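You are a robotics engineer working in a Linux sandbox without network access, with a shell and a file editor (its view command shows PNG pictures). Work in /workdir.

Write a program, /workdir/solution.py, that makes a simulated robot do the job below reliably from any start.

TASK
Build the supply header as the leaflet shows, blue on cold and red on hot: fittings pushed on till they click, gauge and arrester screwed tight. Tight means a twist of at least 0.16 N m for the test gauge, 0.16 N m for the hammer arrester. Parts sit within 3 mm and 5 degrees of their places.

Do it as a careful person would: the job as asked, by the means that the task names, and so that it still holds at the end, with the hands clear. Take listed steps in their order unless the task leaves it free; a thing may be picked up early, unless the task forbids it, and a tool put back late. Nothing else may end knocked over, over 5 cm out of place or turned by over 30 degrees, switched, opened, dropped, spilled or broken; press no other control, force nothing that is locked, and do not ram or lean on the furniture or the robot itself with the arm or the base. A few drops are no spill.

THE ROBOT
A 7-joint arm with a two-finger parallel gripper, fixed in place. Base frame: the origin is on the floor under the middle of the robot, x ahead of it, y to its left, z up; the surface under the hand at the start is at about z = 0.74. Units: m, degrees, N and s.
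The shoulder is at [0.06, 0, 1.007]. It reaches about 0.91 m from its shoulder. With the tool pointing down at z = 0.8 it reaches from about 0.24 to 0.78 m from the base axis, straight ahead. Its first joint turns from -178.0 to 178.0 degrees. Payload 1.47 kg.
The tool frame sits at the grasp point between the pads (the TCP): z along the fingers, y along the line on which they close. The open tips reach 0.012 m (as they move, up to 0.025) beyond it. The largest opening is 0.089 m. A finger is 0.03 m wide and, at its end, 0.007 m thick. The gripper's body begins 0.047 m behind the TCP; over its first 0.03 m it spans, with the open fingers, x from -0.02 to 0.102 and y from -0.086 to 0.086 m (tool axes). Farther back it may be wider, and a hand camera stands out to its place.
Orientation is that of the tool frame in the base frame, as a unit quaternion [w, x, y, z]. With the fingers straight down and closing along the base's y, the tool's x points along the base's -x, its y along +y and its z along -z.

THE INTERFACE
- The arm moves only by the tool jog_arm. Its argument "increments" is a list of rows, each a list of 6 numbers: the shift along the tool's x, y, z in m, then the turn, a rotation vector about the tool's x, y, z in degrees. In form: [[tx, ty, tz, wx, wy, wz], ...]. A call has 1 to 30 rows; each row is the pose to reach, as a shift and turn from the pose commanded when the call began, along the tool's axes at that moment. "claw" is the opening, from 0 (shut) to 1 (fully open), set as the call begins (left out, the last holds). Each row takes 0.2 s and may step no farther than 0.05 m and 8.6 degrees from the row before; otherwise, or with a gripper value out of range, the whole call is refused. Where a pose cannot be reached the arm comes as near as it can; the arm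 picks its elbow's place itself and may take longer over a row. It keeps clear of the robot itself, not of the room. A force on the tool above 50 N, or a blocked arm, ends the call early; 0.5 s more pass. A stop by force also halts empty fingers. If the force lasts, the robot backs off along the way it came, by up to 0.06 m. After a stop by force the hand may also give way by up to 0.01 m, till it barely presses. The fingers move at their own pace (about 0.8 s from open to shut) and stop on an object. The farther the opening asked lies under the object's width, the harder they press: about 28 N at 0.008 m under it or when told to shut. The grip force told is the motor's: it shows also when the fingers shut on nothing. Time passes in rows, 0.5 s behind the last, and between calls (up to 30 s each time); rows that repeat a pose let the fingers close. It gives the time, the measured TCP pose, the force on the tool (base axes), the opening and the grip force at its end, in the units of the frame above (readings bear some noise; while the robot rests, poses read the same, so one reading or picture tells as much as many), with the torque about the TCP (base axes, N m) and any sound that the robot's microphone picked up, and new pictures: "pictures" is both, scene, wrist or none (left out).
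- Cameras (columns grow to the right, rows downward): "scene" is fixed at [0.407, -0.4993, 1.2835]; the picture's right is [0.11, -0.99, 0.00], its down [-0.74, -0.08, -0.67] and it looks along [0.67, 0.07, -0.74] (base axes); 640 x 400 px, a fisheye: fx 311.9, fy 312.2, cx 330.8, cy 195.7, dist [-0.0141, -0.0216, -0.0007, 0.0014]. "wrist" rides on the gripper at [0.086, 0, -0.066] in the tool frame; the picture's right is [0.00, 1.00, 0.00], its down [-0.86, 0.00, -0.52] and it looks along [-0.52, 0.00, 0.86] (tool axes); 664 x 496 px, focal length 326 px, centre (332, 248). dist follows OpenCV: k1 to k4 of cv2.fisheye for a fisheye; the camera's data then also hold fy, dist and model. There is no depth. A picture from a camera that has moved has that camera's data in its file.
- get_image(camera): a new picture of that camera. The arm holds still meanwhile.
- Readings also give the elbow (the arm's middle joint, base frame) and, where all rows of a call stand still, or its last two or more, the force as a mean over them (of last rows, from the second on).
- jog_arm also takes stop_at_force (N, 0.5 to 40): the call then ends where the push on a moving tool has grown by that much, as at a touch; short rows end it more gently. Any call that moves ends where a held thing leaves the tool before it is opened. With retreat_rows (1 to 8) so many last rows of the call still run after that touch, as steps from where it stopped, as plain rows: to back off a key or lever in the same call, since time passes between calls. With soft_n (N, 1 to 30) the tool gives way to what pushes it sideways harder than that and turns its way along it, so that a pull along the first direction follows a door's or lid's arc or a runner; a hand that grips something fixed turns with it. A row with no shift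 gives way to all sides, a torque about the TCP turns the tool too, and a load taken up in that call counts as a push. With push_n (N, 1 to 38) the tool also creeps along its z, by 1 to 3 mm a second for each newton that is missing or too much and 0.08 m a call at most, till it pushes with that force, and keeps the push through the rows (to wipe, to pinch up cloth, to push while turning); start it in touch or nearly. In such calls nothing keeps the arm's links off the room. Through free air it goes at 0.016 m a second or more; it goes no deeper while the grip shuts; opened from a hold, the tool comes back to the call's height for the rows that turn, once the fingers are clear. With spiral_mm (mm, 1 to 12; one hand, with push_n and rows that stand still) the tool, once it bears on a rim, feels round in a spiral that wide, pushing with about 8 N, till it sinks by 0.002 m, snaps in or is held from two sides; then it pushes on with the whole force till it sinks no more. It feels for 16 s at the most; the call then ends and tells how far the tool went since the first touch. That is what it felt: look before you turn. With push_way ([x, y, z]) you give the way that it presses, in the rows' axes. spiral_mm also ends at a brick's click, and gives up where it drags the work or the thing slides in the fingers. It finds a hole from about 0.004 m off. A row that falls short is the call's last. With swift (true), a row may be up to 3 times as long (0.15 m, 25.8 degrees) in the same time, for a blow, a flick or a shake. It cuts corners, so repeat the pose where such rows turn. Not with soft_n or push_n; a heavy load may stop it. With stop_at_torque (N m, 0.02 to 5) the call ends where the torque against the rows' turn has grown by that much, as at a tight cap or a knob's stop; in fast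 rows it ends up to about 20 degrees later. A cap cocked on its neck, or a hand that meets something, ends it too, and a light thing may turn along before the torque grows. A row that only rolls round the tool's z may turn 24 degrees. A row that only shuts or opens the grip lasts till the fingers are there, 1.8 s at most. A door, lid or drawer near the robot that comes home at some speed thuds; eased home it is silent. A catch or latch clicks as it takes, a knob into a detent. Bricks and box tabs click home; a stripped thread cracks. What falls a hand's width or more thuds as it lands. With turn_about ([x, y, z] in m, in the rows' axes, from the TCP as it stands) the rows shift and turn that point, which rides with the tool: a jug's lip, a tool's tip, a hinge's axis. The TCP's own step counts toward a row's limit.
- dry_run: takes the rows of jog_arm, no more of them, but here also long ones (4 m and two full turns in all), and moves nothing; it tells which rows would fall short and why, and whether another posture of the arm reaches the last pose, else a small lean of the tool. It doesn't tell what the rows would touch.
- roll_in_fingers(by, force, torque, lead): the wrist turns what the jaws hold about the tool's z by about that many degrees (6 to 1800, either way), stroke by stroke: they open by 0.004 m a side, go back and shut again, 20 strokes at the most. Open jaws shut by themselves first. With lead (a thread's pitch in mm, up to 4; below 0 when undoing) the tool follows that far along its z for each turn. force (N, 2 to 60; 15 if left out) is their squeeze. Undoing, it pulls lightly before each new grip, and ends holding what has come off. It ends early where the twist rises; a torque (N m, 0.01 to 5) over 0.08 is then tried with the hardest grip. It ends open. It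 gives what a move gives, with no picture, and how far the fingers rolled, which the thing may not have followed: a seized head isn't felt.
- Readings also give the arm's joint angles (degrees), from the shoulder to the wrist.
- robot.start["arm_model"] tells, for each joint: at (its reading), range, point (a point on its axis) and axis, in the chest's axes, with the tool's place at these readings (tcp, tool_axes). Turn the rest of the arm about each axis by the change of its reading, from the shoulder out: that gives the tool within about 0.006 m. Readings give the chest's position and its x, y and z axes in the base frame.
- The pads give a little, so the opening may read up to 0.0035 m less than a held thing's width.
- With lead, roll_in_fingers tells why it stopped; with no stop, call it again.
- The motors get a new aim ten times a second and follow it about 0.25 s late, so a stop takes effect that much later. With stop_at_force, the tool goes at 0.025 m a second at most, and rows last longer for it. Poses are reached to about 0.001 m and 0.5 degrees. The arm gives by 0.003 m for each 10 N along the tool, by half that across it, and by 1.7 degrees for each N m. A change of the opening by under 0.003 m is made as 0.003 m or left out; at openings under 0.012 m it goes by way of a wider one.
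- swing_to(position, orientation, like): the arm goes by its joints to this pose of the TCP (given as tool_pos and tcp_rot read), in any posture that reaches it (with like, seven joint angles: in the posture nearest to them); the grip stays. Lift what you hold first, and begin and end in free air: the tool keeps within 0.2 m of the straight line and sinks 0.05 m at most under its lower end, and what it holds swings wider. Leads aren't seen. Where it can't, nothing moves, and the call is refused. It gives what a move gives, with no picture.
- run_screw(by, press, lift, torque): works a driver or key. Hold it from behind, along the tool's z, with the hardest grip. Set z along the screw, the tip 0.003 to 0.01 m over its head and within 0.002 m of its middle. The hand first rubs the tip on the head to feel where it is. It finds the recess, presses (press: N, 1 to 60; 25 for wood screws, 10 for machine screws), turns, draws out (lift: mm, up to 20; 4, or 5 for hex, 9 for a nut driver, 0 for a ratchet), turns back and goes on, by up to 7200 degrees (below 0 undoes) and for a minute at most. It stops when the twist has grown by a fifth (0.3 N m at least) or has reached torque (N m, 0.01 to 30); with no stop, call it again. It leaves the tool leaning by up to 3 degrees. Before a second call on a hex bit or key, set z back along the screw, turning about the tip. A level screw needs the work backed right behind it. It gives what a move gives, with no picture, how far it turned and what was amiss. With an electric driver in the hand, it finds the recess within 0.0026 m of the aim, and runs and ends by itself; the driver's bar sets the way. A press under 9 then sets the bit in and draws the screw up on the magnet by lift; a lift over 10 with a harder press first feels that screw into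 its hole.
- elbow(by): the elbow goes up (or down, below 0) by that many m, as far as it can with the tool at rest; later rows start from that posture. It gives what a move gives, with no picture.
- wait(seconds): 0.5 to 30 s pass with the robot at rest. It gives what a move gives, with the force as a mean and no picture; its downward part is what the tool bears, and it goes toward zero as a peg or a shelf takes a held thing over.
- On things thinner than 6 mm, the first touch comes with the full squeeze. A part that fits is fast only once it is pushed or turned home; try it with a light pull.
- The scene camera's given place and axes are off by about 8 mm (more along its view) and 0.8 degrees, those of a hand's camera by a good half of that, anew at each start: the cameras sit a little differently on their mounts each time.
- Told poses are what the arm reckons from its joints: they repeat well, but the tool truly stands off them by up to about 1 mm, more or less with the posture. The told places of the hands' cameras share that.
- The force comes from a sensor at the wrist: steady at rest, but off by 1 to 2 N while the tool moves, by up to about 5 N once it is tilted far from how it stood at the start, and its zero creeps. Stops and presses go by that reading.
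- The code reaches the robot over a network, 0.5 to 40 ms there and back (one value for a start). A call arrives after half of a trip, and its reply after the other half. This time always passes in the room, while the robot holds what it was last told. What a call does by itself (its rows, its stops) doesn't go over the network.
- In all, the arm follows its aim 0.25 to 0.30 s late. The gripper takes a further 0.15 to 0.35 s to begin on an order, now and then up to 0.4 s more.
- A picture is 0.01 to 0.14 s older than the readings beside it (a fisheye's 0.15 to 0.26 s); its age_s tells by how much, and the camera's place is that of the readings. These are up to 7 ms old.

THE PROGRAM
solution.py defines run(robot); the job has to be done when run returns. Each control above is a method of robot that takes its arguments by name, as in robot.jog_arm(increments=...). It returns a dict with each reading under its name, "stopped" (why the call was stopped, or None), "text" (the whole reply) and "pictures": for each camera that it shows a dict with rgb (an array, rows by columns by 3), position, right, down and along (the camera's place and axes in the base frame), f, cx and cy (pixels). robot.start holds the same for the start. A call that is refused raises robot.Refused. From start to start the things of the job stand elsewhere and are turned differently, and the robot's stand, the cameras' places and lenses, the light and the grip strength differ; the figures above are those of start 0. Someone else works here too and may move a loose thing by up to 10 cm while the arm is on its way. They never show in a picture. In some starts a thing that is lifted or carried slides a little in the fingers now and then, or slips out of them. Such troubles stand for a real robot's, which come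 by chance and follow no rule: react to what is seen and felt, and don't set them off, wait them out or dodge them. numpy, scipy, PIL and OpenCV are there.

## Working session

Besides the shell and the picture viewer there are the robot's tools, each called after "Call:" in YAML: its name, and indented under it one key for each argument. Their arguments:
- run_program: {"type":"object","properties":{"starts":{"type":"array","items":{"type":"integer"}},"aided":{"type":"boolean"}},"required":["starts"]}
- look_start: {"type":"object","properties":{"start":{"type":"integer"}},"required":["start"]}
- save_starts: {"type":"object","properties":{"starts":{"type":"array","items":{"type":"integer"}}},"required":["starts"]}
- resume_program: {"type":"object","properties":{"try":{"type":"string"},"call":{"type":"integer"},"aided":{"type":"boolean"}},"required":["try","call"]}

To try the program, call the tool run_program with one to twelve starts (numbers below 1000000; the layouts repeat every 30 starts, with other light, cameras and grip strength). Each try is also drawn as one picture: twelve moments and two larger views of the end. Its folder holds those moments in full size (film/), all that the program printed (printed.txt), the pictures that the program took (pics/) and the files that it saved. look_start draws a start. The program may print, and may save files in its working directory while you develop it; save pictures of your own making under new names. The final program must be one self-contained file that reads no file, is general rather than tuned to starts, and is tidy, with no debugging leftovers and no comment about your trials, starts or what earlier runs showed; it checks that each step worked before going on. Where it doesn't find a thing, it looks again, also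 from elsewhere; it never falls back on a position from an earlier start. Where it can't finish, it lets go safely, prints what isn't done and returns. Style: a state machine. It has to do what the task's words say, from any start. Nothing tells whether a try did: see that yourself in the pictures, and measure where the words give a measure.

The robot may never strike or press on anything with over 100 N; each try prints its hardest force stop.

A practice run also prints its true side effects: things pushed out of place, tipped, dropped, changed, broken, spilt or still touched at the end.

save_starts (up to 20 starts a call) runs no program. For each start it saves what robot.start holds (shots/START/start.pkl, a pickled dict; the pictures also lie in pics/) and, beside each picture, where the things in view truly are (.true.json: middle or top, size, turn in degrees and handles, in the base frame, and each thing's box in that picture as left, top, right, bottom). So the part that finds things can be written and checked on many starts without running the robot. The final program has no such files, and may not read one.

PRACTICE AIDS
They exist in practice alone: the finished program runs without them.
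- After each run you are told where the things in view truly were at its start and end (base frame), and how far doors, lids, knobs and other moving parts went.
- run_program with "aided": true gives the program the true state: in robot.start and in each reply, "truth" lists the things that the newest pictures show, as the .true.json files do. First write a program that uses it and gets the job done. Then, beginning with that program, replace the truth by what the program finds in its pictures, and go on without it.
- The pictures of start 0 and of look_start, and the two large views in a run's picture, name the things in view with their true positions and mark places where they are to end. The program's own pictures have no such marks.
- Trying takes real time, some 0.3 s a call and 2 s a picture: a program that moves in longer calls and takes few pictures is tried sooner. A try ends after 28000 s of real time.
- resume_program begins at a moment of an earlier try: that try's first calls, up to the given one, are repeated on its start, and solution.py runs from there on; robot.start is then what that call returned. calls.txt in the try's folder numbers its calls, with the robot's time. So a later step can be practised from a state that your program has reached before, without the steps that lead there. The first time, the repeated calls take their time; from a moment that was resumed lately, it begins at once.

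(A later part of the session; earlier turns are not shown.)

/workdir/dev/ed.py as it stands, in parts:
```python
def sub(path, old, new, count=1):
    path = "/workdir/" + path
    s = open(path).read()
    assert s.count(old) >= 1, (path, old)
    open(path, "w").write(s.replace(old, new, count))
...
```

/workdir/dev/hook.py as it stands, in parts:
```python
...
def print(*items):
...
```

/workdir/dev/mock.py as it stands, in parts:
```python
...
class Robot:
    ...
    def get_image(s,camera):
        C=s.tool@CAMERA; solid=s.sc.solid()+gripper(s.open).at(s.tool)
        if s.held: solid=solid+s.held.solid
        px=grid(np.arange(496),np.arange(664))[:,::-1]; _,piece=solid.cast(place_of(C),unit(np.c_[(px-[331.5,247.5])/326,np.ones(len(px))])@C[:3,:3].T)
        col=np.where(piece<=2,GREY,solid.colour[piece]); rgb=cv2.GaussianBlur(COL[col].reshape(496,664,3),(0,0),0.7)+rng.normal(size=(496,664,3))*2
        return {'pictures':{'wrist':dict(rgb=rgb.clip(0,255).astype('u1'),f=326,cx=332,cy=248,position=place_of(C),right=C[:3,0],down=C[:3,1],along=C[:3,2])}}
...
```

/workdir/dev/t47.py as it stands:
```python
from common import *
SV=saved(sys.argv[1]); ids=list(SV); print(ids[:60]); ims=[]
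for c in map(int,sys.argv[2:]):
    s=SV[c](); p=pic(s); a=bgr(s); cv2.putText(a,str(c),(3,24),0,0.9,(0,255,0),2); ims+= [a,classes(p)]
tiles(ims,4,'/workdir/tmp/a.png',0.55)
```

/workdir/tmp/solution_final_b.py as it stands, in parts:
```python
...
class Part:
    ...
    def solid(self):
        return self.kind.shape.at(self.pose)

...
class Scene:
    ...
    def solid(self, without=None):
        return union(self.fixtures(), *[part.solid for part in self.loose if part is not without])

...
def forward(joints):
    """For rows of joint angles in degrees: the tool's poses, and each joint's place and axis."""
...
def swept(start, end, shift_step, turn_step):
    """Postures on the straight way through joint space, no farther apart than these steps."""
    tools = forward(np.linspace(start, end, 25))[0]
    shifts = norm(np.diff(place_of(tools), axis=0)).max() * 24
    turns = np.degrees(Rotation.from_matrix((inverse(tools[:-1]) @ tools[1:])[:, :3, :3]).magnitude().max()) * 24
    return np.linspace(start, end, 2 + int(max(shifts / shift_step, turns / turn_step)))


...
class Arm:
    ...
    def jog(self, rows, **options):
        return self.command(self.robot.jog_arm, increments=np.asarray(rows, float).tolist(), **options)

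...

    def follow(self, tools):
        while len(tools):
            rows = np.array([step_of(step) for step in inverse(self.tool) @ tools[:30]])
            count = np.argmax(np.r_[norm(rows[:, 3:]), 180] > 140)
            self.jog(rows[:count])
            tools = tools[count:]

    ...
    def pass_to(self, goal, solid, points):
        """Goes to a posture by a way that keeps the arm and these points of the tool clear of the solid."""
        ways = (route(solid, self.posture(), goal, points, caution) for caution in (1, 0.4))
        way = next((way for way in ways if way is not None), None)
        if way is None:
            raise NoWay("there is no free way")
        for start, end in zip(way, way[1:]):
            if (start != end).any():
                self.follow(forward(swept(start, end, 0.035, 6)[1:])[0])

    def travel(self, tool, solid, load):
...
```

```bash
cd /workdir/dev; export OMP_NUM_THREADS=1 OPENBLAS_NUM_THREADS=1; python t47.py 031_start119 370 392 408 419 2>&1 | tail -1 | cut -c1-100; cat x_resume.py; cat hook.py; cat calls.py
```

```text
[0, 6, 11, 16, 20, 25, 30, 37, 42, 47, 52, 60, 75, 90, 100, 104, 109, 113, 121, 125, 130, 137, 147, 


# ---- dev: go on from a moment with some parts mounted
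_DONE, _STOP = 1, 2
MOST_EFFORTS = 12
_find_props = Scene.find_props
def _fp(self, pictures):
    self.mounted = [Part(seat.kind, seat.pose(self.board)) for seat in SEATS[:_DONE]]
    return _find_props(self, pictures)
Scene.find_props = _fp
_fb = Job.find_board
def _fb2(self):
    self.arm.rise(0.1)
    return _fb(self)
Job.find_board = _fb2
_tick = Job.tick_off
def _tick2(self):
    state = _tick(self)
    return self.finish if len(self.scene.mounted) >= _STOP else state
Job.tick_off = _tick2


# ---- dev hook (not in the final program)
import pickle as _pickle, time as _time


class _Logged:
    def __init__(self, robot):
        self._robot, self._file, self.Refused, self.start = robot, open("log.pkl", "wb"), robot.Refused, robot.start
        self.count = 0
        self._save("start", {}, robot.start)

    def _save(self, name, args, reply):
        if isinstance(reply, dict):
            reply = dict(reply)
            reply["pictures"] = {k: {**v, "rgb": cv2.imencode(".png", np.asarray(v["rgb"]), [cv2.IMWRITE_PNG_COMPRESSION, 1])[1]}
                                 for k, v in (reply.get("pictures") or {}).items()}
        _pickle.dump((name, args, reply), self._file)
        self._file.flush()

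    def __getattr__(self, name):
        def call(**args):
            self.count += 1
            if name == "get_image" and _jobs:
                _Pickler(_states).dump((self.count, {k: v for k, v in vars(_jobs[0]).items() if k not in ("robot", "arm", "troubles")}))
                _states.flush()
            try:
                reply = getattr(self._robot, name)(**args)
            except self.Refused as error:
                self._save(name, args, str(error))
                raise
            self._save(name, args, reply)
            return reply
        return call


class _Pickler(_pickle.Pickler):
    def persistent_id(self, thing):
        return thing.name if isinstance(thing, Kind) else None


import sys as _sys, types as _types
_module = _sys.modules["S"] = _types.ModuleType("S")
for _class in (Scene, Solid, Part, Move, Grips, Seat):
    _class.__module__ = "S"
    setattr(_module, _class.__name__, _class)
_jobs, _states, _init = [], open("states.pkl", "wb"), Job.__init__
Job.__init__ = lambda self, robot: (_jobs.append(self), _init(self, robot))[1]
_run = run
_robot = None
_trace = open("trace.txt", "w")


def trace(*items):
    def show(v):
        if isinstance(v, np.ndarray) and v.shape == (6,):
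            return str((v * [1000, 1000, 1000, 1, 1, 1]).round(1).tolist())
        if isinstance(v, np.ndarray):
            return str((v * (1000 if abs(v).max() < 0.05 else 1)).round(1).tolist())
        if isinstance(v, float):
            return f"{v * 1000:.1f}mm" if abs(v) < 0.1 else f"{v:.2f}"
        return str(v)
    _trace.write(f"[{_robot.count}] " + " ".join(map(show, items)) + "\n")
    _trace.flush()


_print = print


def print(*items):
    if isinstance(items[0], (ValueError, IndexError, cv2.error)):
        import traceback
        trace(traceback.format_exc())
    trace("##", *items)
    if str(items[0]).startswith(("not mounted", "the header is built")):
        _print(*items)


def run(robot):
    global _robot
    _robot = _Logged(robot)
    _run(_robot)
# calls.py run a b : the calls in short
from common import *
d=sorted(glob.glob(f'/workdir/runs/{sys.argv[1]}'))[0]; L=readlog(d)
for i in range(int(sys.argv[2]),min(len(L),int(sys.argv[3])+1)):
    n,a,r=L[i]; inc=np.array(a.get('increments',[[0]*6])); o={k:v for k,v in a.items() if k not in('increments','push_way','camera')}
    if not isinstance(r,dict): print(i,n,'REFUSED',r); continue
    if 'tool_pos' not in r: print(i,n); continue
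    print(i,n[:4],len(inc),(inc[-1]*[1000,1000,1000,1,1,1]).round().astype(int).tolist(),o or '','t%.0f'%r['t'],r['tool_pos'],'F',r['wrist_force'],'op',r['opening'],str(r['stopped'])[:60] if r['stopped'] else '',r.get('heard') or '',np.round(r['joint angles']).astype(int).tolist() if len(sys.argv)>4 else '')
```

View /workdir/tmp/a.png

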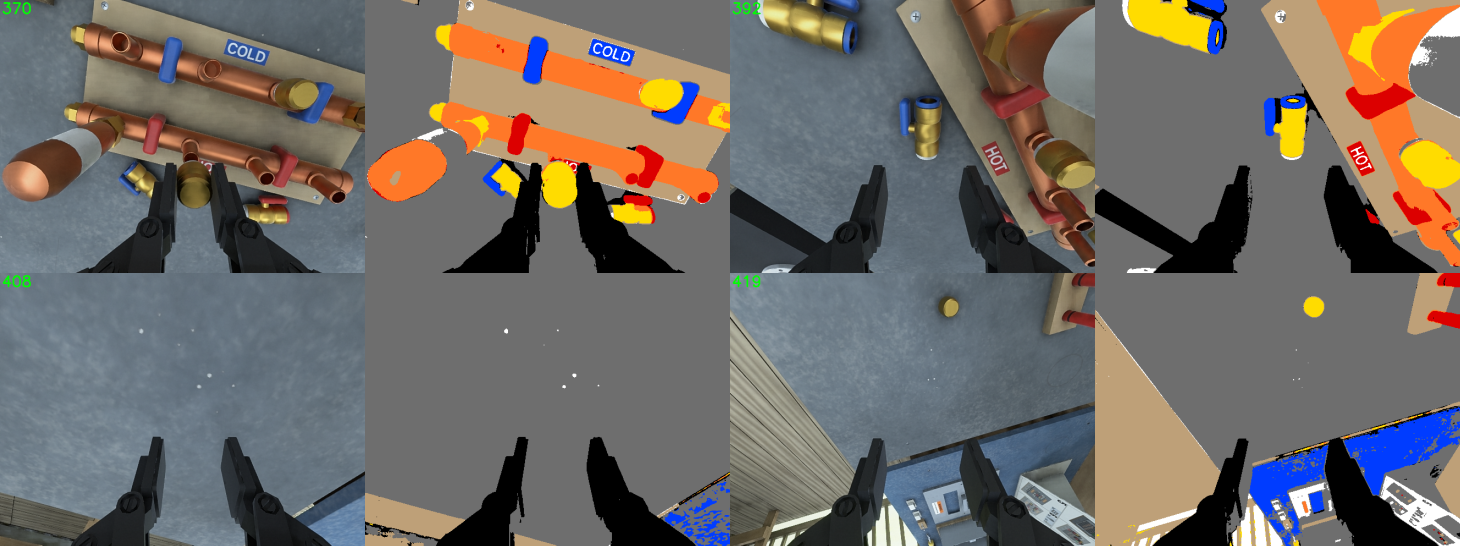

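```bash
cd /workdir
cat > solution.py <<'EOF'
def run(robot):
    for key, value in robot.start.items():
        if key not in ("pictures", "arm_model"):
            print(key, value)
    robot.get_image(camera="wrist")
    robot.get_image(camera="scene")
EOF
```

```text
(no output)
```

Call:
resume_program:
  try: "031_start119"
  call: 356

```text
start 119: the program ran to its end; ended at 785 s after 2 calls; force stops 1, the hardest at 50 N; side effects: mf valve blue1 is still touched; picture: runs/032_start119/film.png
truly, at the start (base frame, m): blue shut-off valve middle [0.469, 0.296, 0.751], turned 40.0 degrees; blue pipe tail middle [0.7, 0.44, 0.785], turned -90.0 degrees; brass end cap middle [0.711, 0.165, 0.754], turned -167.0 degrees; blue shut-off valve middle [0.485, 0.17, 0.751], turned 148.0 degrees; blue pipe tail middle [0.7, 0.39, 0.785], turned -90.0 degrees; brass end cap middle [0.781, 0.165, 0.754], turned -148.0 degrees; brass end cap middle [0.769, 0.227, 0.754], turned 143.0 degrees; test gauge middle [0.63, 0.319, 0.764], turned 103.0 degrees; red shut-off valve middle [0.493, -0.011, 0.751], turned 14.0 degrees; red pipe tail middle [0.7, -0.26, 0.785], turned -90.0 degrees; brass end cap middle [0.62, -0.149, 0.754], turned -87.0 degrees; red shut-off valve middle [0.76, -0.097, 0.751], turned -160.0 degrees; red pipe tail middle [0.7, -0.21, 0.785], turned -90.0 degrees; brass end cap middle [0.502, -0.197, 0.754], turned -10.0 degrees; brass end cap middle [0.72, -0.009, 0.754], turned -86.0 degrees; hammer arrester middle [0.772, 0.076, 0.754], turned 149.0 degrees
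truly, at the end (base frame, m): blue shut-off valve middle [0.469, 0.296, 0.751], turned 40.0 degrees; blue pipe tail middle [0.7, 0.44, 0.785], turned -90.0 degrees; brass end cap middle [0.35, 0.411, 0.754], turned -139.0 degrees; blue shut-off valve middle [0.38, 0.197, 0.76], turned 123.0 degrees; blue pipe tail middle [0.7, 0.39, 0.785], turned -90.0 degrees; brass end cap middle [0.57, 0.125, 0.816], turned -141.0 degrees; brass end cap middle [0.769, 0.227, 0.754], turned 143.0 degrees; test gauge middle [0.65, -0.03, 0.826], turned 104.0 degrees; red shut-off valve middle [0.493, -0.011, 0.751], turned 14.0 degrees; red pipe tail middle [0.7, -0.26, 0.785], turned -90.0 degrees; brass end cap middle [0.62, -0.149, 0.754], turned -87.0 degrees; red shut-off valve middle [0.76, -0.097, 0.751], turned -160.0 degrees; red pipe tail middle [0.7, -0.21, 0.785], turned -90.0 degrees; brass end cap middle [0.502, -0.197, 0.754], turned -10.0 degrees; brass end cap middle [0.65, 0.055, 0.816], turned -76.0 degrees; hammer arrester middle [0.57, 0.21, 0.853], turned 141.0 degrees
stopped stopped in row 6: the force on the tool passed its limit at 50 N (the readings are from after the stop); the commanded pose is now the measured one
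text t: 785.1
tool_pos: [0.3847, 0.1761, 0.8038]
tcp_rot: [-0.002, 0.971, 0.238, 0.0]
wrist_force: [-0.4, -1.0, 0.2]
ft_torque: [0.13, -0.08, 0.02]
opening: 0.0416
grasp_force: 0.0
joint angles: [12.5, -1.1, 16.0, 149.3, 0.9, 31.8, 0.1]
elbow: [0.1012, 0.0242, 1.3007]
joints allow a turn about the tool's z of: [170.0, -170.0]
chest position: [0.0, 0.0, 1.0071]
chest axes: [[1.0, 0.0, 0.0], [0.0, 1.0, 0.0], [0.0, 0.0, 1.0]]
stops so far: 1, the hardest at 50 N
stopped in row 6: the force on the tool passed its limit at 50 N (the readings are from after the stop); the commanded pose is now the measured one
t 785.1
tool_pos [0.3847, 0.1761, 0.8038]
tcp_rot [-0.002, 0.971, 0.238, 0.0]
wrist_force [-0.4, -1.0, 0.2]
ft_torque [0.13, -0.08, 0.02]
opening 0.0416
grasp_force 0.0
joint angles [12.5, -1.1, 16.0, 149.3, 0.9, 31.8, 0.1]
elbow [0.1012, 0.0242, 1.3007]
joints allow a turn about the tool's z of [170.0, -170.0]
chest position [0.0, 0.0, 1.0071]
chest axes [[1.0, 0.0, 0.0], [0.0, 1.0, 0.0], [0.0, 0.0, 1.0]]
stops so far 1, the hardest at 50 N
stopped in row 6 the force on the tool passed its limit at 50 N (the readings are from after the stop); the commanded pose is now the measured one
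```

```bash
cd /workdir; cp tmp/solution_final_b.py solution.py; ls runs/032_start119/pics; python - <<'EOF'
import cv2,glob,numpy as np
fs=sorted(glob.glob('/workdir/runs/032_start119/pics/*.png'))
ims=[cv2.imread(f) for f in fs]
print(fs)
ims=[cv2.resize(i,(int(i.shape[1]*496/i.shape[0]),496)) for i in ims[-2:]]
cv2.imwrite('/workdir/tmp/a.png',np.hstack(ims))
EOF
```

```text
402_wrist.json
402_wrist.png
403_scene.json
403_scene.png
['/workdir/runs/032_start119/pics/402_wrist.png', '/workdir/runs/032_start119/pics/403_scene.png']
```

View /workdir/tmp/a.png

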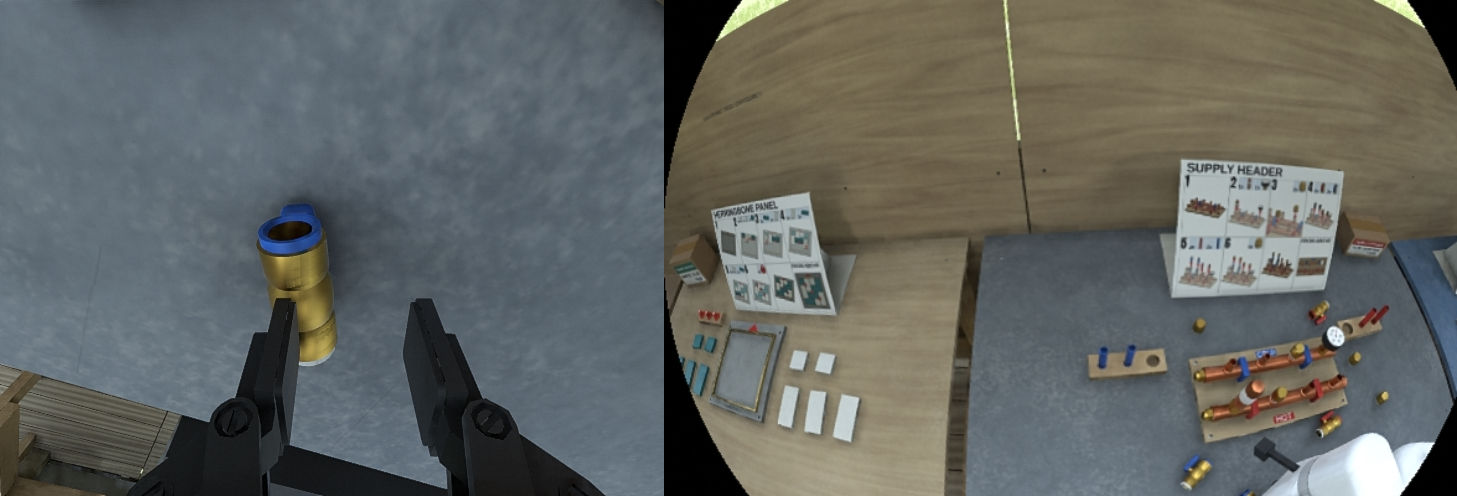

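```bash
cd /workdir; cat src/50_kinematics.py | sed -n 75,133p; cat dev/t51.py; cd dev; export OMP_NUM_THREADS=1 OPENBLAS_NUM_THREADS=1; (python t51.py 0 $(seq 0 29) > ../tmp/normal.txt 2>&1 &) 
```

```text
def arm_gap(solid, joints, limit):
    """The room between the solid and the hand's body, the forearm, and its bend beside the wrist."""
    tools, places, pivots = forward(joints)
    forearm = places[:, 4:5] + np.linspace(0, 1, 7)[:, None] * (places[:, 3:4] - places[:, 4:5])
    bend = places[:, 4:5] - 0.06 * pivots[:, 5:6] - np.linspace(0, 0.1, 4)[:, None] * pivots[:, 4:5]
    return np.min([solid.distance(points, limit + radius).min(1) - radius
                   for points, radius in ((carry(tools, HAND_POINTS), 0), (forearm, 0.06), (bend, 0.042))], 0)


def swept(start, end, shift_step, turn_step):
    """Postures on the straight way through joint space, no farther apart than these steps."""
    tools = forward(np.linspace(start, end, 25))[0]
    shifts = norm(np.diff(place_of(tools), axis=0)).max() * 24
    turns = np.degrees(Rotation.from_matrix((inverse(tools[:-1]) @ tools[1:])[:, :3, :3]).magnitude().max()) * 24
    return np.linspace(start, end, 2 + int(max(shifts / shift_step, turns / turn_step)))


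def perch(joints):
    """A posture high over the table, with the base and the wrist turned as in the given one."""
    return np.array([joints[0], -10, 0, 105, 0, 80, joints[6]])


def raised(joints):
    """This posture, and others ever higher over it and nearer to the robot."""
    tool = forward(joints[None])[0][0]
    inward = unit((SHOULDER - place_of(tool)) * [1, 1, 0])
    lifts = np.array([up * Z + back * up * inward for up in (0.04, 0.08, 0.13, 0.2) for back in (0, 0.7)])
    postures = np.vstack([joints, solve(shift(lifts) @ tool, joints), perch(joints)])
    return postures[np.isfinite(postures[:, 0])]


def route(solid, start, goal, points, caution):
    """Postures from start to goal between which the arm and these points of the tool stay clear of
    the solid, and high enough for a part that has been put in their way; None if there are none."""
    ends = place_of(forward(np.array([start, goal]))[0])

    def gaps(joints):
        placed = carry(forward(joints)[0], points)
        return np.c_[np.minimum(solid.distance(placed).min(1), arm_gap(solid, joints, 0.04)),
                     placed[..., 2].min(1) - TABLE_Z - 0.06]

    def clear(first, second):
        if (first.tobytes(), second.tobytes()) not in checked:
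            joints = swept(first, second, 0.015, 7)
            away = norm(place_of(forward(joints)[0])[:, None] - ends)
            needed = (at_ends - 0.25 * abs(at_ends) - MM + 0.25 * caution * away[..., None]).min(1)
            checked[first.tobytes(), second.tobytes()] = (gaps(joints) >= np.minimum(needed, 0.028 * caution)).all()
        return checked[first.tobytes(), second.tobytes()]

    at_ends, checked = gaps(np.array([start, goal])), {}
    ways = [np.array([start, out, back, goal]) for out in raised(start) for back in raised(goal)]
    for way in sorted(ways, key=lambda way: norm(np.diff(way, axis=0)).sum()):
        if clear(way[0], way[1]) and clear(way[2], way[3]) and clear(way[1], way[2]):
            return way
    return None


# survey with changed exposure: t51.py level layouts...
import sys; A=sys.argv[1:]; sys.argv=['']
from t4 import *
for n in map(int,A[1:]):
    board,parts,oth=true_layout(n); sh=shots_of(survey_dir(n)); sc=Scene()
    gain=float(A[0])/np.median([np.median(s[0]['rgb'][150:300,200:460].max(2)) for s in sh[:6]]) if A[0]!='0' else 1
    for s in sh: s[0]['rgb']=(s[0]['rgb']*gain).clip(0,255).astype('u1')
    mk=lambda i:Picture(*sh[i][:3],sc.mount,sc.fixtures())
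    if not any(sc.find_board(mk(i)) for i in (2,3,1,4,0,5)): print(n,'NOBOARD'); continue
    az=heading(place_of(board)-SHOULDER); ok=sc.calibrate([mk(i) for i in range(10) if i>5 or abs(-75+30*i-az)<50]); e=step_of(inverse(board)@sc.board)
    Ps=[mk(i) for i in range(10) if i>5 or abs(-75+30*i-az)<62]; ok2=sc.find_props(Ps); sc.find_parts(Ps)
    print(n,round(gain,2),ok,ok2,(e[[0,1,5]]*[1000,1000,1]).round(1),(step_of(inverse(load_scene(n).mount)@sc.mount)*[1000,1000,1000,1,1,1]).round(1),*cmp(parts,sc.loose),flush=True)
```

```bash
cd /workdir; cat src/40_vision.py src/45_scene.py
```

```text
# ---------------------------------------------------------------- seeing

# Colours relative to the table's grey: log red/green, log blue/green, their spread along and
# across that hue, log brightness and its spread.
SHADES = ((GREY, 0.001, 0.00, 0.06, 0.06, -0.08, 0.25), (DARK, 0.03, -0.03, 0.12, 0.12, -1.2, 0.40),
          (WHITE, 0.02, -0.04, 0.065, 0.06, 0.75, 0.25), (BRASS, 0.25, -0.76, 0.18, 0.07, 0.35, 0.60),
          (BRASS, 0.00, -0.30, 0.10, 0.05, 0.80, 0.15), (COPPER, 0.60, -0.47, 0.18, 0.07, 0.20, 0.60),
          (RED, 1.00, -0.10, 0.25, 0.10, 0.40, 0.50), (BLUE, -0.36, 0.53, 0.20, 0.12, 0.25, 0.50),
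          (WOOD, 0.165, -0.25, 0.06, 0.05, 0.25, 0.35))


class Picture:
    """A wrist picture with the chance of each colour at each pixel."""

    def __init__(self, shot, tool, opening, mount, around):
        self.rgb = np.asarray(shot["rgb"])
        self.focal, self.centre = shot["f"], np.array([shot["cx"], shot["cy"]]) - 0.5
        self.size = np.array(self.rgb.shape[1::-1])
        self.told = shift(shot["position"])
        self.told[:3, :3] = Rotation.from_matrix(np.c_[shot["right"], shot["down"], shot["along"]]).as_matrix()
        self.camera, self.tool = self.told @ mount, tool
        self.gripper, self.fans = gripper(opening).at(tool).painted(ANY), {}
        self.chances = self.classify(self.render(around + self.gripper, 8)[0] == GREY)
        self.colours = self.chances.argmax(0).astype(np.uint8)

    def classify(self, on_table):
        """Compares each pixel with the table. One that is burnt out may be brighter than it reads."""
        smooth = cv2.GaussianBlur(self.rgb.astype(np.float32), (0, 0), 0.6)
        logs, in_range = np.log(smooth + 4), np.clip((251 - smooth[..., 1]) / 10, 0.01, 1)
        sample = logs[on_table & (np.ptp(logs, axis=2) < 0.35) & (logs.max(2) > 3.5) & (in_range == 1)]
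        logs = logs - np.median(sample if len(sample) > 2000 else logs.reshape(-1, 3), axis=0)
        red, blue, bright = logs[..., 0] - logs[..., 1], logs[..., 2] - logs[..., 1], logs.max(2)
        chances = np.zeros((ANY, *bright.shape), np.float32)
        for colour, a, b, along, across, level, spread in SHADES:
            hue = (a * a + b * b) ** 0.5
            misfit = (((red * a + blue * b) / hue - hue) / along) ** 2 + ((blue * a - red * b) / hue / across) ** 2
            misfit += (np.maximum(bright - level, (level - bright) * in_range) / spread) ** 2
            chances[colour] += (1 + misfit / 12) ** -7.5 / (along * across * spread)
        chances[GREY] *= in_range
        return (chances / chances.sum(0)).astype(np.float16)

    def project(self, points, camera=None):
        seen = carry(inverse(self.camera if camera is None else camera), points)
        return self.centre + self.focal * seen[..., :2] / np.maximum(seen[..., 2:], 1e-3)

    def rays(self, pixels, camera=None):
        camera = self.camera if camera is None else camera
        return unit(np.c_[(pixels - self.centre) / self.focal, np.ones(len(pixels))]) @ camera[:3, :3].T

    def frames(self, pixels, border=0):
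        return ((pixels >= border) & (pixels <= self.size - 1 - border)).all(-1)

    def render(self, solid, step=2):
        """The colour (-1: none) and distance that this solid alone would give each pixel."""
        if step not in self.fans:
            rows, columns = (np.arange(0, n, step) + (step - 1) / 2 for n in self.size[::-1])
            self.fans[step] = self.rays(grid(rows, columns)[:, ::-1]).reshape(len(rows), len(columns), 3)
        depth, piece = solid.cast(place_of(self.camera), self.fans[step].reshape(-1, 3))
        return [cv2.resize(image.astype(np.float32).reshape(self.fans[step].shape[:2]), tuple(self.size),
                           interpolation=cv2.INTER_NEAREST)
                for image in (np.where(piece < 0, -1, solid.colour[piece]), np.minimum(depth, 9))]

    def sample(self, image, pixels):
        image, pixels = image.astype(np.float32), pixels.astype(np.float32)
        return cv2.remap(image, pixels[..., 0], pixels[..., 1], cv2.INTER_LINEAR, borderMode=cv2.BORDER_REPLICATE)

    def edges(self, camera, solid, others, reach):
        """Looks for the solid's outline within reach pixels of where it should be. Gives the outline
        points that were found, their normals and places in the picture, and how many were tried."""
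        eye, scene = place_of(camera), solid + others + self.gripper
        spacing = 4 * norm(place_of(solid.frame) - eye).min() / self.focal
        points, ways, pieces = solid.outline(eye, spacing)
        pixels = self.project(points, camera)
        normals = unit(self.project(points + 0.1 * MM * ways, camera) - pixels)[:, ::-1] * [1, -1]
        keep = self.frames(pixels, reach + 4)
        points, pixels, normals, pieces = points[keep], pixels[keep], normals[keep], pieces[keep]
        probes = pixels + np.array([-2.5, -0.3, 0.3, 2.5])[:, None, None] * normals
        depth, piece = (a.reshape(4, -1) for a in scene.cast(eye, self.rays(probes.reshape(-1, 2), camera)))
        colour = np.where(piece < 0, ANY, scene.colour[piece])
        flip = piece[2] == pieces
        normals[flip], colour[:, flip], depth[:, flip] = -normals[flip], colour[::-1, flip], depth[::-1, flip]
        keep = ((piece[1] == pieces) != flip) & (colour[0] == colour[1]) & (colour[2] == colour[3])
        keep &= (colour[1] != colour[2]) & (colour[1] != ANY) & (depth[2] > norm(points - eye) - 4 * MM)
        points, pixels, normals, inner, outer = (a[keep] for a in (points, pixels, normals, colour[1], colour[2]))
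        if not len(points):
            return points, normals, pixels, 0
        offsets, each = np.arange(-reach - 3, reach + 3.1, 0.5), np.arange(len(points))
        lines = pixels[:, None] + offsets[:, None] * normals[:, None]
        chances = np.array([self.sample(chance, lines) for chance in self.chances])
        own, beyond = chances[inner, each], chances[np.minimum(outer, WOOD), each]
        plain_beyond = np.isin(outer, (GREY, DARK, WHITE, ANY)) & (inner > WHITE) | (inner == WHITE) & (outer == DARK)
        plain_own = (inner == WHITE) & (outer > WHITE) & (outer < ANY) | (inner == DARK) & (outer == WHITE)
        own, beyond = np.where(plain_own[:, None], 1 - beyond, own), np.where(plain_beyond[:, None], 1 - own, beyond)
        total = np.cumsum(own - beyond, axis=1)
        drop = (total[:, 5:-7] + total[:, 6:-6] - total[:, :-12] - total[:, 12:]) / 11
        best = (drop - 0.1 * abs(offsets[6:-6]) / reach).argmax(1)
        pixels = pixels + offsets[6:-6][best, None] * normals
        pixels = pixels + self.edge_offset(pixels, normals)[:, None] * normals
        keep = drop[each, best] > 0.45
        return points[keep], normals[keep], pixels[keep], len(points)

    def edge_offset(self, pixels, normals):
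        """Where along the normals the inner colour has half given way to the outer one. A change of
        hue counts for more than one of brightness, as round things are shaded towards their outline."""
        offsets = np.arange(-3, 3.1, 0.5)
        line = self.sample(self.rgb, pixels[:, None] + offsets[:, None] * normals[:, None])
        inner, outer = line[:, :2].mean(1), line[:, -2:].mean(1)
        change = outer - inner
        change -= 0.9 * unit(inner) * (change * unit(inner)).sum(1, keepdims=True)
        share = ((line[:, 2:-2] - inner[:, None]) * change[:, None]).sum(2)
        share /= np.maximum(((outer - inner) * change).sum(1, keepdims=True), 1e-6)
        return 2.25 - 0.5 * np.clip(share, -0.2, 1.2).sum(1)


def fit_outlines(pictures, shape, arrange, spread, others, reaches, trust=np.inf):
    """Finds the numbers, each within about its spread of zero, for which a shape shows as in picture i
    with the poses of camera and shape that arrange(numbers, i) gives. As their errors go together, all
    outline points count as no more than trust of them. Gives the numbers and the share that is matched."""
    numbers, spread = np.zeros(len(spread)), np.asarray(spread, float)

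    def misses(numbers):
        layouts = [arrange(numbers, i) for i in range(len(pictures))]
        return np.concatenate([((picture.project(points, inverse(pose) @ camera) - pixels) * normals).sum(1)
                               for picture, (camera, pose), (points, normals, pixels, _)
                               in zip(pictures, layouts, found)])

    for reach in reaches:
        found = []
        for i, picture in enumerate(pictures):
            camera, pose = arrange(numbers, i)
            points, *rest = picture.edges(camera, shape.at(pose), others, reach)
            found.append((carry(inverse(pose), points), *rest))
        miss = misses(numbers)
        slopes = np.array([(misses(numbers + 0.01 * row) - miss) / 0.01 for row in np.diag(spread)]).T
        step = np.zeros(len(spread))
        for width in np.geomspace(reach, max(0.5, reach / 5), 8):
            weighted = slopes.T / (1 + ((miss + slopes @ step) / width) ** 2) / 2 / max(1, len(miss) / trust)
            step = -np.linalg.solve(weighted @ slopes + np.eye(len(spread)), weighted @ miss + numbers / spread)
        numbers = numbers + step * spread
    return numbers, (abs(misses(numbers)) < 1.2).sum() / max(10, sum(tried for *_, tried in found))


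class Evidence:
    """How much each pixel of a picture speaks for (to 1) or against (to -1) a new thing of each
    colour. Pixels that the known things account for say nothing."""

    def __init__(self, picture, known):
        self.picture, self.depth = picture, np.full(picture.colours.shape, 9, np.float32)
        chances = picture.chances.astype(np.float32)
        against = chances * np.array([1, 0.6, 0.5, 0.5, 0.5, 0.5, 0.5, 1], np.float32)[:, None, None]
        chances[DARK] += 0.85 * chances[GREY]        # well lit, a dark thing is as grey as the table
        self.support = np.zeros((ANY + 1, *self.depth.shape), np.float16)
        self.support[:ANY] = chances + against - against.sum(0)
        self.discount(known + picture.gripper)

    def discount(self, solid):
        expected, depth = self.picture.render(solid)
        self.depth = np.minimum(self.depth, depth)
        for colour in {*solid.colour} - {GREY}:
            near = cv2.dilate((expected == colour).astype(np.uint8), np.ones((7, 7))) > 0
            rows, columns = np.nonzero(near if colour == ANY else near & (self.picture.colours == colour))
            self.support[WOOD if colour == WOOD else slice(None), rows, columns] = 0

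    def rate(self, skin, poses):
        """For each pose: the area of the skin that the picture bears out less the area that it
        belies, and the area on which the picture has a say."""
        picture, (places, normals, colours) = self.picture, skin
        score, say = np.zeros((2, len(poses)))
        middles = carry(poses, places.mean(0)[None])[:, 0]
        framed = np.flatnonzero(picture.frames(picture.project(middles), -2000 * np.ptp(places, axis=0).max()))
        for some in np.array_split(framed, 1 + len(framed) * len(places) // 50000) if len(framed) else ():
            seen = (inverse(picture.camera) @ poses[some]).astype(np.float32)
            x, y, z = np.moveaxis(seen[:, :3] @ np.c_[places, np.ones(len(places))].T.astype(np.float32), 1, 0)
            eyes, far = -np.einsum("nij,ni->nj", seen[:, :3, :3], seen[:, :3, 3]), np.sqrt(x * x + y * y + z * z)
            area = np.maximum(eyes @ normals.T - (places * normals).sum(1), 0) / far
            scale = picture.focal / np.maximum(z, 1e-3)
            u, v = ((a * scale + centre + 0.5).astype(int) for a, centre in zip((x, y), picture.centre))
            inside = (u > 0) & (u < picture.size[0]) & (v > 0) & (v < picture.size[1])
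            pixel = (v * picture.size[0] + u) * inside
            shown = inside & (far < self.depth.take(pixel) + 0.004)
            value = area * shown * self.support.take(pixel + colours * self.depth.size)
            score[some], say[some] = value.sum(1), abs(value).sum(1)
        return np.array([score, say])

    def spots(self, colour, height):
        """Where the rays through the pixels of this colour pass this height."""
        thick = cv2.erode((self.support[colour] > 0.3).astype(np.uint8), np.ones((3, 3)))
        rays = self.picture.rays(2 * np.argwhere(thick[::2, ::2])[:, ::-1])
        rays, eye = rays[rays[:, 2] < -0.4], place_of(self.picture.camera)
        return eye + rays * (height - eye[2]) / rays[:, 2:]


class Search:
    """Looks for things in some pictures by what the known things leave unexplained."""

    def __init__(self, pictures, known):
        self.known, self.views = known, [Evidence(picture, known) for picture in pictures]

    def discount(self, solid):
        for view in self.views:
            view.discount(solid)

    def rate(self, skin, poses):
        return sum(view.rate(skin, poses) for view in self.views)

    def bareness(self, part):
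        """The share of a part's place, its dark sides apart, at which the pictures show nothing but the table."""
        places, normals, colours = (values[part.kind.fine_skin[2] != DARK] for values in part.kind.fine_skin)
        score, say = self.rate((places, normals, np.full_like(colours, GREY)), part.pose[None])[:, 0]
        return (score + say) / 2 / max(say, 1.2 * part.kind.length * part.kind.radius)

    def spots(self, colour, height, pitch):
        """Places on a grid at which something of this colour shows at this height, at z = 0."""
        places = np.concatenate([view.spots(colour, height) for view in self.views])
        cells = np.unique(np.round(places / pitch) @ [1, 1j, 0]) * pitch
        return np.c_[cells.real, cells.imag, np.zeros(len(cells))]

    def climb(self, skin, pose, steps, rounds=4):
        """Improves a pose by ever smaller steps: shifts and turns about its middle, in base axes."""
        steps = np.asarray(steps, float)
        moves = nudge(grid(*[(0, -step, step) if step else (0,) for step in steps]))
        for _ in range(rounds):
            middle = shift(carry(pose, skin[0].mean(0)[None])[0])
            for _ in range(3):
                poses = middle @ moves @ inverse(middle) @ pose
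                best = self.rate(skin, poses)[0].argmax()
                pose = poses[best]
                if best == 0:
                    break
            steps = steps / 2
            moves = nudge(grid(*[(0, -step, step) if step else (0,) for step in steps]))
        return pose

    def best_of(self, shape, spacing, poses, steps):
        """The best pose of a large thing near one of these, and how well it is borne out (-1 to 1)."""
        skin = shape.skin(spacing)
        if not len(poses):
            return np.eye(4), -1.0
        rough = [values[::max(1, len(skin[0]) // 250)] for values in skin]
        scores = self.rate(rough, poses)[0]
        poses = np.array([self.climb(skin, poses[i], steps) for i in np.argsort(-scores)[:4]])
        score, say = self.rate(skin, poses)
        best = score.argmax()
< truncated lines 244-253 >
...ots), len(poses), 4, 4)
            score, say = self.rate(kind.skin, poses.reshape(-1, 4, 4)).reshape(2, *poses.shape[:2])
            score[score < 0.15 * say + 0.02 * kind.length * kind.radius] = 0
            while score.any():
                spot, way = np.unravel_index(score.argmax(), score.shape)
                score[norm(spots - spots[spot]) < 0.02] = 0
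                yield Part(kind, self.climb(kind.fine_skin, poses[spot, way], [0.003, 0.003, 0, 0, 0, 6], 3))

    def parts(self, floor):
        """The parts in view, found one after the other by how much each explains."""
        found, left = [], [part for kind in KINDS for part in self.candidates(kind, floor)]
        ratings = [self.rate(part.kind.fine_skin, part.pose[None])[:, 0] for part in left]
        while left:
            best = np.argmax([score * (1 - 0.0008 * part.tilt) for part, (score, _) in zip(left, ratings)])
            part, (score, say) = left.pop(best), ratings.pop(best)
            if score > 0.33 * say and score > 0.6 * part.kind.length * part.kind.radius:
                found.append(part)
                self.discount(part.solid)
                for i, other in enumerate(left):
                    if part.solid.distance(other.middle) < other.kind.radius * 0.7:
                        ratings[i] = np.zeros(2)
                    elif norm(other.middle - part.middle) < 0.15 and ratings[i][0] > 0:
                        again = self.rate(other.kind.fine_skin, other.pose[None])[:, 0]
                        ratings[i] = again * (again[0] > 0.5 * ratings[i][0])
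        return found

    def blobs(self, colour, region):
        """The places in free space at which the pictures agree best on something of this colour."""
        heights = TABLE_Z + np.arange(0.01, 0.12, 0.008)
        places = np.concatenate([self.spots(colour, height, 0.006) + height * Z for height in heights])
        places = places[region(places) & (self.known.distance(places) > 0.003)]
        score = self.rate(rod(-7, 7, 7, colour).skin(0.007), shift(places))[0] * (1 + TABLE_Z - places[:, 2])
        for _ in range(3):
            if score.max(initial=0) > 50 * MM * MM:
                place = places[score.argmax()]
                score[norm(places - place) < 0.03] = 0
                yield place

    def tumbled(self, kind, place):
        """The poses, of all that there are, in which a part of this kind best fits a blob at this place."""
        ways = turn(Z, 137.5 * np.arange(120)) @ turn(X, np.degrees(np.arccos(np.linspace(0.99, -0.99, 120))))
        ways = all_products(ways, turn(Z, np.arange(0, 360, 45 if kind.lever else 360)))
        seeds = shift(place) @ all_products(ways, shift(np.outer([-0.2, -0.5, -0.8], kind.length * Z)))
        for pose in seeds[np.argsort(-self.rate(kind.skin, seeds)[0])[:6]]:
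            for size in (1, 0.7, 0.5, 0.3):
                for steps in np.kron(np.diag([0.004, 12]), np.ones(3)):
                    pose = self.climb(kind.skin if size > 0.6 else kind.fine_skin, pose, size * steps, 1)
                    pose = shift(0, 0, max(TABLE_Z - carry(pose, kind.fine_skin[0])[:, 2].min(), 0)) @ pose
            yield Part(kind, pose)

    def stray(self, weights, region, floor):
        """The part, resting on something in any pose, that the pictures bear out best; None if none will
        do. weights tells how likely each kind is, region() whether places are to be looked at."""
        colours = {BRASS, *(kind.colour for kind in weights)}
        blobs = {colour: list(self.blobs(colour, region)) for colour in colours}
        best, most = None, 0
        for kind, weight in weights.items():
            resting = list(self.candidates(kind, lambda spots: np.where(region(spots), floor(spots), np.nan)))
            places = [place for colour in {kind.colour, BRASS} for place in blobs[colour]]
            for part in resting + [part for place in places for part in self.tumbled(kind, place)]:
                score, say = self.rate(kind.fine_skin, part.pose[None])[:, 0]
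                merit, sunk = (1.08 * score * weight, 0.009) if part in resting else (score * weight, 0.005)
                if (merit > most and score > max(0.4 * say, 0.5 * kind.length * kind.radius)
                        and -sunk < self.known.distance(carry(part.pose, kind.fine_skin[0])).min() < 0.009):
                    best, most = part, merit
        return best


# ---------------------------------------------------------------- what is known of the table

def flat(numbers):
    """A step on the table: two shifts and a turn."""
    return nudge([numbers[0], numbers[1], 0, 0, 0, numbers[2]])


def fit_outline(pictures, shape, pose_at, spread, others, reaches, trust=np.inf):
    """As fit_outlines, for cameras whose poses are known."""
    return fit_outlines(pictures, shape, lambda numbers, i: (pictures[i].camera, pose_at(numbers)),
                        spread, others, reaches, trust)


def fit_on_table(pictures, shape, pose, others, reaches):
    """Slides and turns a thing till its outline fits. Gives its pose and the share that is matched."""
    middle = shift(place_of(shape.at(pose).frame).mean(0))

    def moved(numbers):
        return middle @ flat(numbers) @ inverse(middle) @ pose

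    numbers, match = fit_outline(pictures, shape, moved, [0.01, 0.01, 5], others, reaches)
    return moved(numbers), match


def fit_freely(pictures, part, others):
    """Fits a part's outline in views from several sides. If it is then about upright or level,
    or about on the table, it is taken to be exactly so."""
    kind, middle = part.kind, shift(part.middle)

    def moved(numbers):
        return middle @ nudge(numbers) @ inverse(middle) @ part.pose

    numbers, _ = fit_outline(pictures, kind.shape, moved, [0.004] * 3 + [10] * 3, others, (5, 3, 2, 2))
    fitted = Part(kind, moved(numbers))
    trace("free", numbers, fitted.middle, fitted.tilt)
    square = 90 * round(fitted.tilt / 90)
    facing = turn(Z, heading(fitted.pose[:3, 2]) + 90)
    roll = heading((inverse(facing @ turn(X, fitted.tilt)) @ fitted.pose)[:3, 0]) if kind.lever else 0
    pose = (shift(fitted.middle) @ facing @ turn(X, square if abs(fitted.tilt - square) < 7 else fitted.tilt)
            @ turn(Z, roll) @ shift(0, 0, -kind.length / 2))
    over_table = carry(pose, kind.finest_skin[0])[:, 2].min() - TABLE_Z
    return Part(kind, shift(0, 0, -over_table if over_table < 0.003 else 0) @ pose)


def ring_shows(pictures, tail):
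    """How much darker than its surroundings a tail is where its ring should be."""
    axis, total = carry(tail.pose, np.outer(np.arange(0.015, 0.029, 0.0005), Z)), 0
    for picture in pictures:
        facing = np.cross(np.cross(tail.pose[:3, 2], place_of(picture.camera) - axis), tail.pose[:3, 2])
        line = picture.sample(picture.rgb, picture.project(axis + tail.kind.radius * unit(facing))[None])[0].max(1)
        total += 1 - line.min() / (min(line[0], line[-1]) + 1)
    return total


def fit_in_hand(picture, kind, grip, others):
    """Finds how a part sits between the pads: near the given grip, unless it plainly has slid."""
    pads = shift(0, 0, 0.012)

    def fit(start, play):
        def held(numbers):
            x, y, z, swing, roll = numbers
            return pads @ nudge([x, y, z, 0, swing, 0]) @ inverse(pads) @ start @ turn(Z, roll)

        numbers, match = fit_outline([picture], kind.shape, lambda numbers: picture.tool @ held(numbers),
                                     [play * MM, 0.7 * MM, play * 2 * MM, play * 1.5, 4 if kind.lever else 0.001],
                                     others, (12, 8, 5, 3, 2), 40)
        trace("fits", match, step_of(held(numbers) @ grip))
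        return inverse(held(numbers)), match

    near, near_match = fit(inverse(grip), 1)
    if near_match > 0.5:
        return near
    slides = grid(np.arange(-7, 8) * 0.003, [0], np.arange(-4, 14) * 0.003, [0], np.arange(-30, 31, 6), [0])
    poses = pads @ nudge(slides) @ inverse(grip @ pads)
    score, say = Search([picture], others).rate(kind.fine_skin, picture.tool @ poses)
    far, far_match = fit(poses[(2 * score - say).argmax()], 4)
    return far if far_match > near_match + 0.15 else near


class Scene:
    """The board, what stands round it, the loose parts and the mounted ones."""

    def __init__(self):
        self.mount = np.eye(4)       # how the camera sits off its told place
        self.board = None
        self.table = TABLE
        self.props = []              # leaflet and racks
        self.loose, self.mounted = [], []
        self.misses = []             # poses of the tool at which a grip has failed
        self.doubts = []             # places at which a look from near by didn't bear out a part

    def fixtures(self):
        return union(self.table, *([] if self.board is None else [BOARD.at(self.board)]), *self.props,
                     *[part.solid for part in self.mounted])

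    def solid(self, without=None):
        return union(self.fixtures(), *[part.solid for part in self.loose if part is not without])

    def nearest(self, place, kind=None, within=0.13):
        parts = [part for part in self.loose if kind in (None, part.kind) and norm(part.middle - place) < within]
        return min(parts, key=lambda part: norm(part.middle - place), default=None)

    def missing(self):
        """The kinds of the parts that are still needed but not known to be anywhere."""
        needed, known = [seat.kind for seat in SEATS[len(self.mounted):]], [part.kind for part in self.loose]
        return [kind for kind in KINDS for _ in range(needed.count(kind) - known.count(kind))]

    def on_worktop(self, places):
        x, y, _ = carry(inverse(self.board), places).T
        return (x > -0.36) & (x < 0.33) & (abs(y) < 0.585) & (norm((places - SHOULDER)[:, :2]) < 0.91)

    def floor(self, places):
        """The height over the table on which a part would rest at each place; NaN where there's no room."""
        low = places * [1, 1, 0] + (TABLE_Z + 0.010) * Z
        heights = np.where(BOARD.at(self.board).distance(low) < 0, PLATE_TOP, 0)
        for rack in self.props[1:]:
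            heights[rack.distance(low) < 0] = RACK_FLOOR
        room = self.solid().distance(low + 0.015 * Z) > 0.004
        return np.where(self.on_worktop(places) & room, heights, np.nan)

    def find_board(self, picture):
        search = Search([picture], TABLE)
        spots = search.spots(COPPER, TABLE_Z + 0.04, 0.02)
        spots = spots[abs(norm(spots) - 0.6) < 0.3] + TABLE_Z * Z
        poses = all_products(shift(spots), turn(Z, np.arange(0, 360, 15.0)) @ shift(0.04, 0, 0))
        pose, _ = search.best_of(BOARD, 0.008, poses, [0.01, 0.01, 0, 0, 0, 5])
        pose, rating = search.best_of(BOARD, 0.008, pose @ turn(Z, [0, 180]), [0.004, 0.004, 0, 0, 0, 2])
        if rating > 0.18:
            pose, match = fit_on_table([picture], BOARD, pose, TABLE, (12, 8, 4, 2))
            if match > 0.3:
                self.board, self.table = pose, WORKTOP.at(pose)
        return self.board is not None

    def calibrate(self, pictures):
        """Finds the board's pose and the camera's mount together, from views of it from all sides."""
        def arrange(numbers, i):
            camera = pictures[i].told @ self.mount @ nudge(numbers[:6]) @ nudge(numbers[9 + 6 * i:15 + 6 * i])
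            return camera, self.board @ flat(numbers[6:9])

        spread = [0.004] * 3 + [0.6] * 3 + [0.008, 0.008, 2] + ([0.0004] * 3 + [0.04] * 3) * len(pictures)
        numbers, match = fit_outlines(pictures, BOARD, arrange, spread, TABLE, (14, 8, 4, 2, 2))
        if match > 0.6:
            self.mount, self.board = self.mount @ nudge(numbers[:6]), self.board @ flat(numbers[6:9])
            self.table = WORKTOP.at(self.board)
        return match > 0.6

    def find_props(self, pictures):
        """Finds the leaflet behind the board, and the two racks."""
        self.props = []
        search = Search(pictures, self.fixtures())
        steps = grid(np.arange(0.12, 0.34, 0.02), np.arange(-0.3, 0.3, 0.03), [0], [0], [0], np.arange(-32, 33, 8))
        pose, rating = search.best_of(LEAFLET, 0.012, self.board @ nudge(steps), [0.01, 0.015, 0, 0, 0, 4])
        if rating < 0.15:
            return False
        self.props.append(LEAFLET.at(fit_on_table(pictures, LEAFLET, pose, TABLE, (12, 6, 3))[0]).painted(ANY))
        search.discount(self.props[0])
        for _ in range(2):
            spots = search.spots(WOOD, TABLE_Z + 0.017, 0.015)
            spots = spots[self.on_worktop(spots)] + TABLE_Z * Z
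            poses = all_products(shift(spots), turn(Z, np.arange(0, 180, 15.0)))
            pose, rating = search.best_of(RACK, 0.008, poses, [0.008, 0.008, 0, 0, 0, 5])
            if rating < 0.15:
                return False
            self.props.append(RACK.at(fit_on_table(pictures, RACK, pose, TABLE, (6, 3))[0]))
            search.discount(self.props[-1])
        return True

    def find_parts(self, pictures):
        """Finds the loose parts that rest in the usual ways."""
        self.loose = []
        self.loose = Search(pictures, self.fixtures()).parts(self.floor)

    def find_stray(self, pictures, near):
        """Looks for one more part near a place, in any pose, and most likely of a kind that is missing."""
        weights = {seat.kind: 1 if seat.kind in self.missing() else 0.7 for seat in SEATS[len(self.mounted):]}
        part = Search(pictures, self.solid()).stray(weights, lambda at: norm((at - near)[:, :2]) < 0.06, self.floor)
        part = part and fit_freely(pictures, part, self.solid())
        if part and part.kind in (BLUE_TAIL, RED_TAIL):
            turned = Part(part.kind, part.pose @ shift(0, 0, part.kind.length) @ turn(X, 180))
            trace("ring", ring_shows(pictures, part), ring_shows(pictures, turned))
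            return max(part, turned, key=lambda tail: ring_shows(pictures, tail) + 0.2 * tail.pose[2, 2])
        return part

    def forget(self, pictures):
        """Drops the loose parts in whose places the pictures show the bare table."""
        search = Search(pictures, self.fixtures())
        self.loose = [part for part in self.loose if not pictures or search.bareness(part) < 0.75]

    def confirm(self, picture, part):
        """Fits a loose part to a picture taken from near by. If it doesn't show well it is dropped,
        unless that has happened before and it was found in the same place again."""
        others = self.solid(part)
        pose, match = fit_on_table([picture], part.kind.shape, part.pose, others, (14, 8, 4, 2))
        score, say = Search([picture], others).rate(part.kind.fine_skin, pose[None])[:, 0]
        trace("confirm", match, score / max(say, 1e-9))
        if match > 0.35 or score > 0.6 * say:
            part.pose = pose
        elif all(norm(part.middle - place) > 0.008 for place in self.doubts):
            self.doubts.append(part.middle)
            self.loose.remove(part)
        self.forget([picture])
```

```bash
cd /workdir/dev; cat ed.py; python - <<'EOF'
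from ed import *
sub(A,'''    def follow(self, tools):
''','''    def follow(self, tools, **options):
''')
sub(A,'''            self.jog(rows[:count])
''','''            self.jog(rows[:count], **options)
''')
sub(A,'''        """Goes to a posture by a way that keeps the arm and these points of the tool clear of the solid."""
''','''        """Goes to a posture by a way that keeps the arm and these points of the tool clear of the solid.
        With a part in the hand it feels its way over the last stretch, as the part may have slid."""
''')
sub(A,'''                self.follow(forward(swept(start, end, 0.035, 6)[1:])[0])
''','''                tools = forward(swept(start, end, 0.035, 6)[1:])[0]
                brisk = -2 if self.holds and (end == goal).all() else len(tools)
                self.follow(tools[:brisk])
                self.follow(tools[brisk:], stop_at_force=12)
''')
EOF
cd ..; diff -r src tmp/src_final_b; cat tmp/normal.txt
```

```text
def sub(path, old, new, count=1):
    path = "/workdir/" + path
    s = open(path).read()
    assert s.count(old) >= 1, (path, old)
    open(path, "w").write(s.replace(old, new, count))
def between(path, start, end, new):
    path = "/workdir/" + path
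    s = open(path).read(); i = s.index(start); j = s.index(end, i + 1) if end else len(s)
    open(path, "w").write(s[:i] + new + s[j:])
G,B,T,V,S,K,P,A,J = ("src/" + n + ".py" for n in "10_geometry 20_solid 30_things 40_vision 45_scene 50_kinematics 55_plan 60_arm 70_job".split())
diff -r src/40_vision.py tmp/src_final_b/40_vision.py
27,30c27,28
<         """Compares each pixel with the table. One that is burnt out may be brighter than it reads."""
<         smooth = cv2.GaussianBlur(self.rgb.astype(np.float32), (0, 0), 0.6)
<         logs, in_range = np.log(smooth + 4), np.clip((251 - smooth[..., 1]) / 10, 0.01, 1)
<         sample = logs[on_table & (np.ptp(logs, axis=2) < 0.35) & (logs.max(2) > 3.5) & (in_range == 1)]
---
>         logs = np.log(cv2.GaussianBlur(self.rgb.astype(np.float32), (0, 0), 0.6) + 4)
>         sample = logs[on_table & (np.ptp(logs, axis=2) < 0.35) & (logs.max(2) > 3.5)]
37c35
<             misfit += (np.maximum(bright - level, (level - bright) * in_range) / spread) ** 2
---
>             misfit += ((bright - level) / spread) ** 2
39d36
<         chances[GREY] *= in_range
diff -r src/60_arm.py tmp/src_final_b/60_arm.py
89c89
<     def follow(self, tools, **options):
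---
>     def follow(self, tools):
93c93
<             self.jog(rows[:count], **options)
---
>             self.jog(rows[:count])
112,113c112
<         """Goes to a posture by a way that keeps the arm and these points of the tool clear of the solid.
<         With a part in the hand it feels its way over the last stretch, as the part may have slid."""
---
>         """Goes to a posture by a way that keeps the arm and these points of the tool clear of the solid."""
120,123c119
<                 tools = forward(swept(start, end, 0.035, 6)[1:])[0]
<                 brisk = -2 if self.holds and (end == goal).all() else len(tools)
<                 self.follow(tools[:brisk])
<                 self.follow(tools[brisk:], stop_at_force=12)
---
>                 self.follow(forward(swept(start, end, 0.035, 6)[1:])[0])
0 1 True True [-0.7  0.6  0.1] [ 0. -0.  0. -0. -0. -0.] [3.5 1.5] []
```

Call:
save_starts:
  starts: [200,201,202,203,204,205,206,207,208,209,210,211,212,213,214,215,216,217,218,219]

```text
shots/200: start.pkl, pics/000_scene.true.json, pics/000_wrist.true.json
shots/201: start.pkl, pics/000_scene.true.json, pics/000_wrist.true.json
shots/202: start.pkl, pics/000_scene.true.json, pics/000_wrist.true.json
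shots/203: start.pkl, pics/000_scene.true.json, pics/000_wrist.true.json
shots/204: start.pkl, pics/000_scene.true.json, pics/000_wrist.true.json
shots/205: start.pkl, pics/000_scene.true.json, pics/000_wrist.true.json
shots/206: start.pkl, pics/000_scene.true.json, pics/000_wrist.true.json
shots/207: start.pkl, pics/000_scene.true.json, pics/000_wrist.true.json
shots/208: start.pkl, pics/000_scene.true.json, pics/000_wrist.true.json
shots/209: start.pkl, pics/000_scene.true.json, pics/000_wrist.true.json
shots/210: start.pkl, pics/000_scene.true.json, pics/000_wrist.true.json
shots/211: start.pkl, pics/000_scene.true.json, pics/000_wrist.true.json
shots/212: start.pkl, pics/000_scene.true.json, pics/000_wrist.true.json
shots/213: start.pkl, pics/000_scene.true.json, pics/000_wrist.true.json
shots/214: start.pkl, pics/000_scene.true.json, pics/000_wrist.true.json
shots/215: start.pkl, pics/000_scene.true.json, pics/000_wrist.true.json
shots/216: start.pkl, pics/000_scene.true.json, pics/000_wrist.true.json
shots/217: start.pkl, pics/000_scene.true.json, pics/000_wrist.true.json
shots/218: start.pkl, pics/000_scene.true.json, pics/000_wrist.true.json
shots/219: start.pkl, pics/000_scene.true.json, pics/000_wrist.true.json
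```

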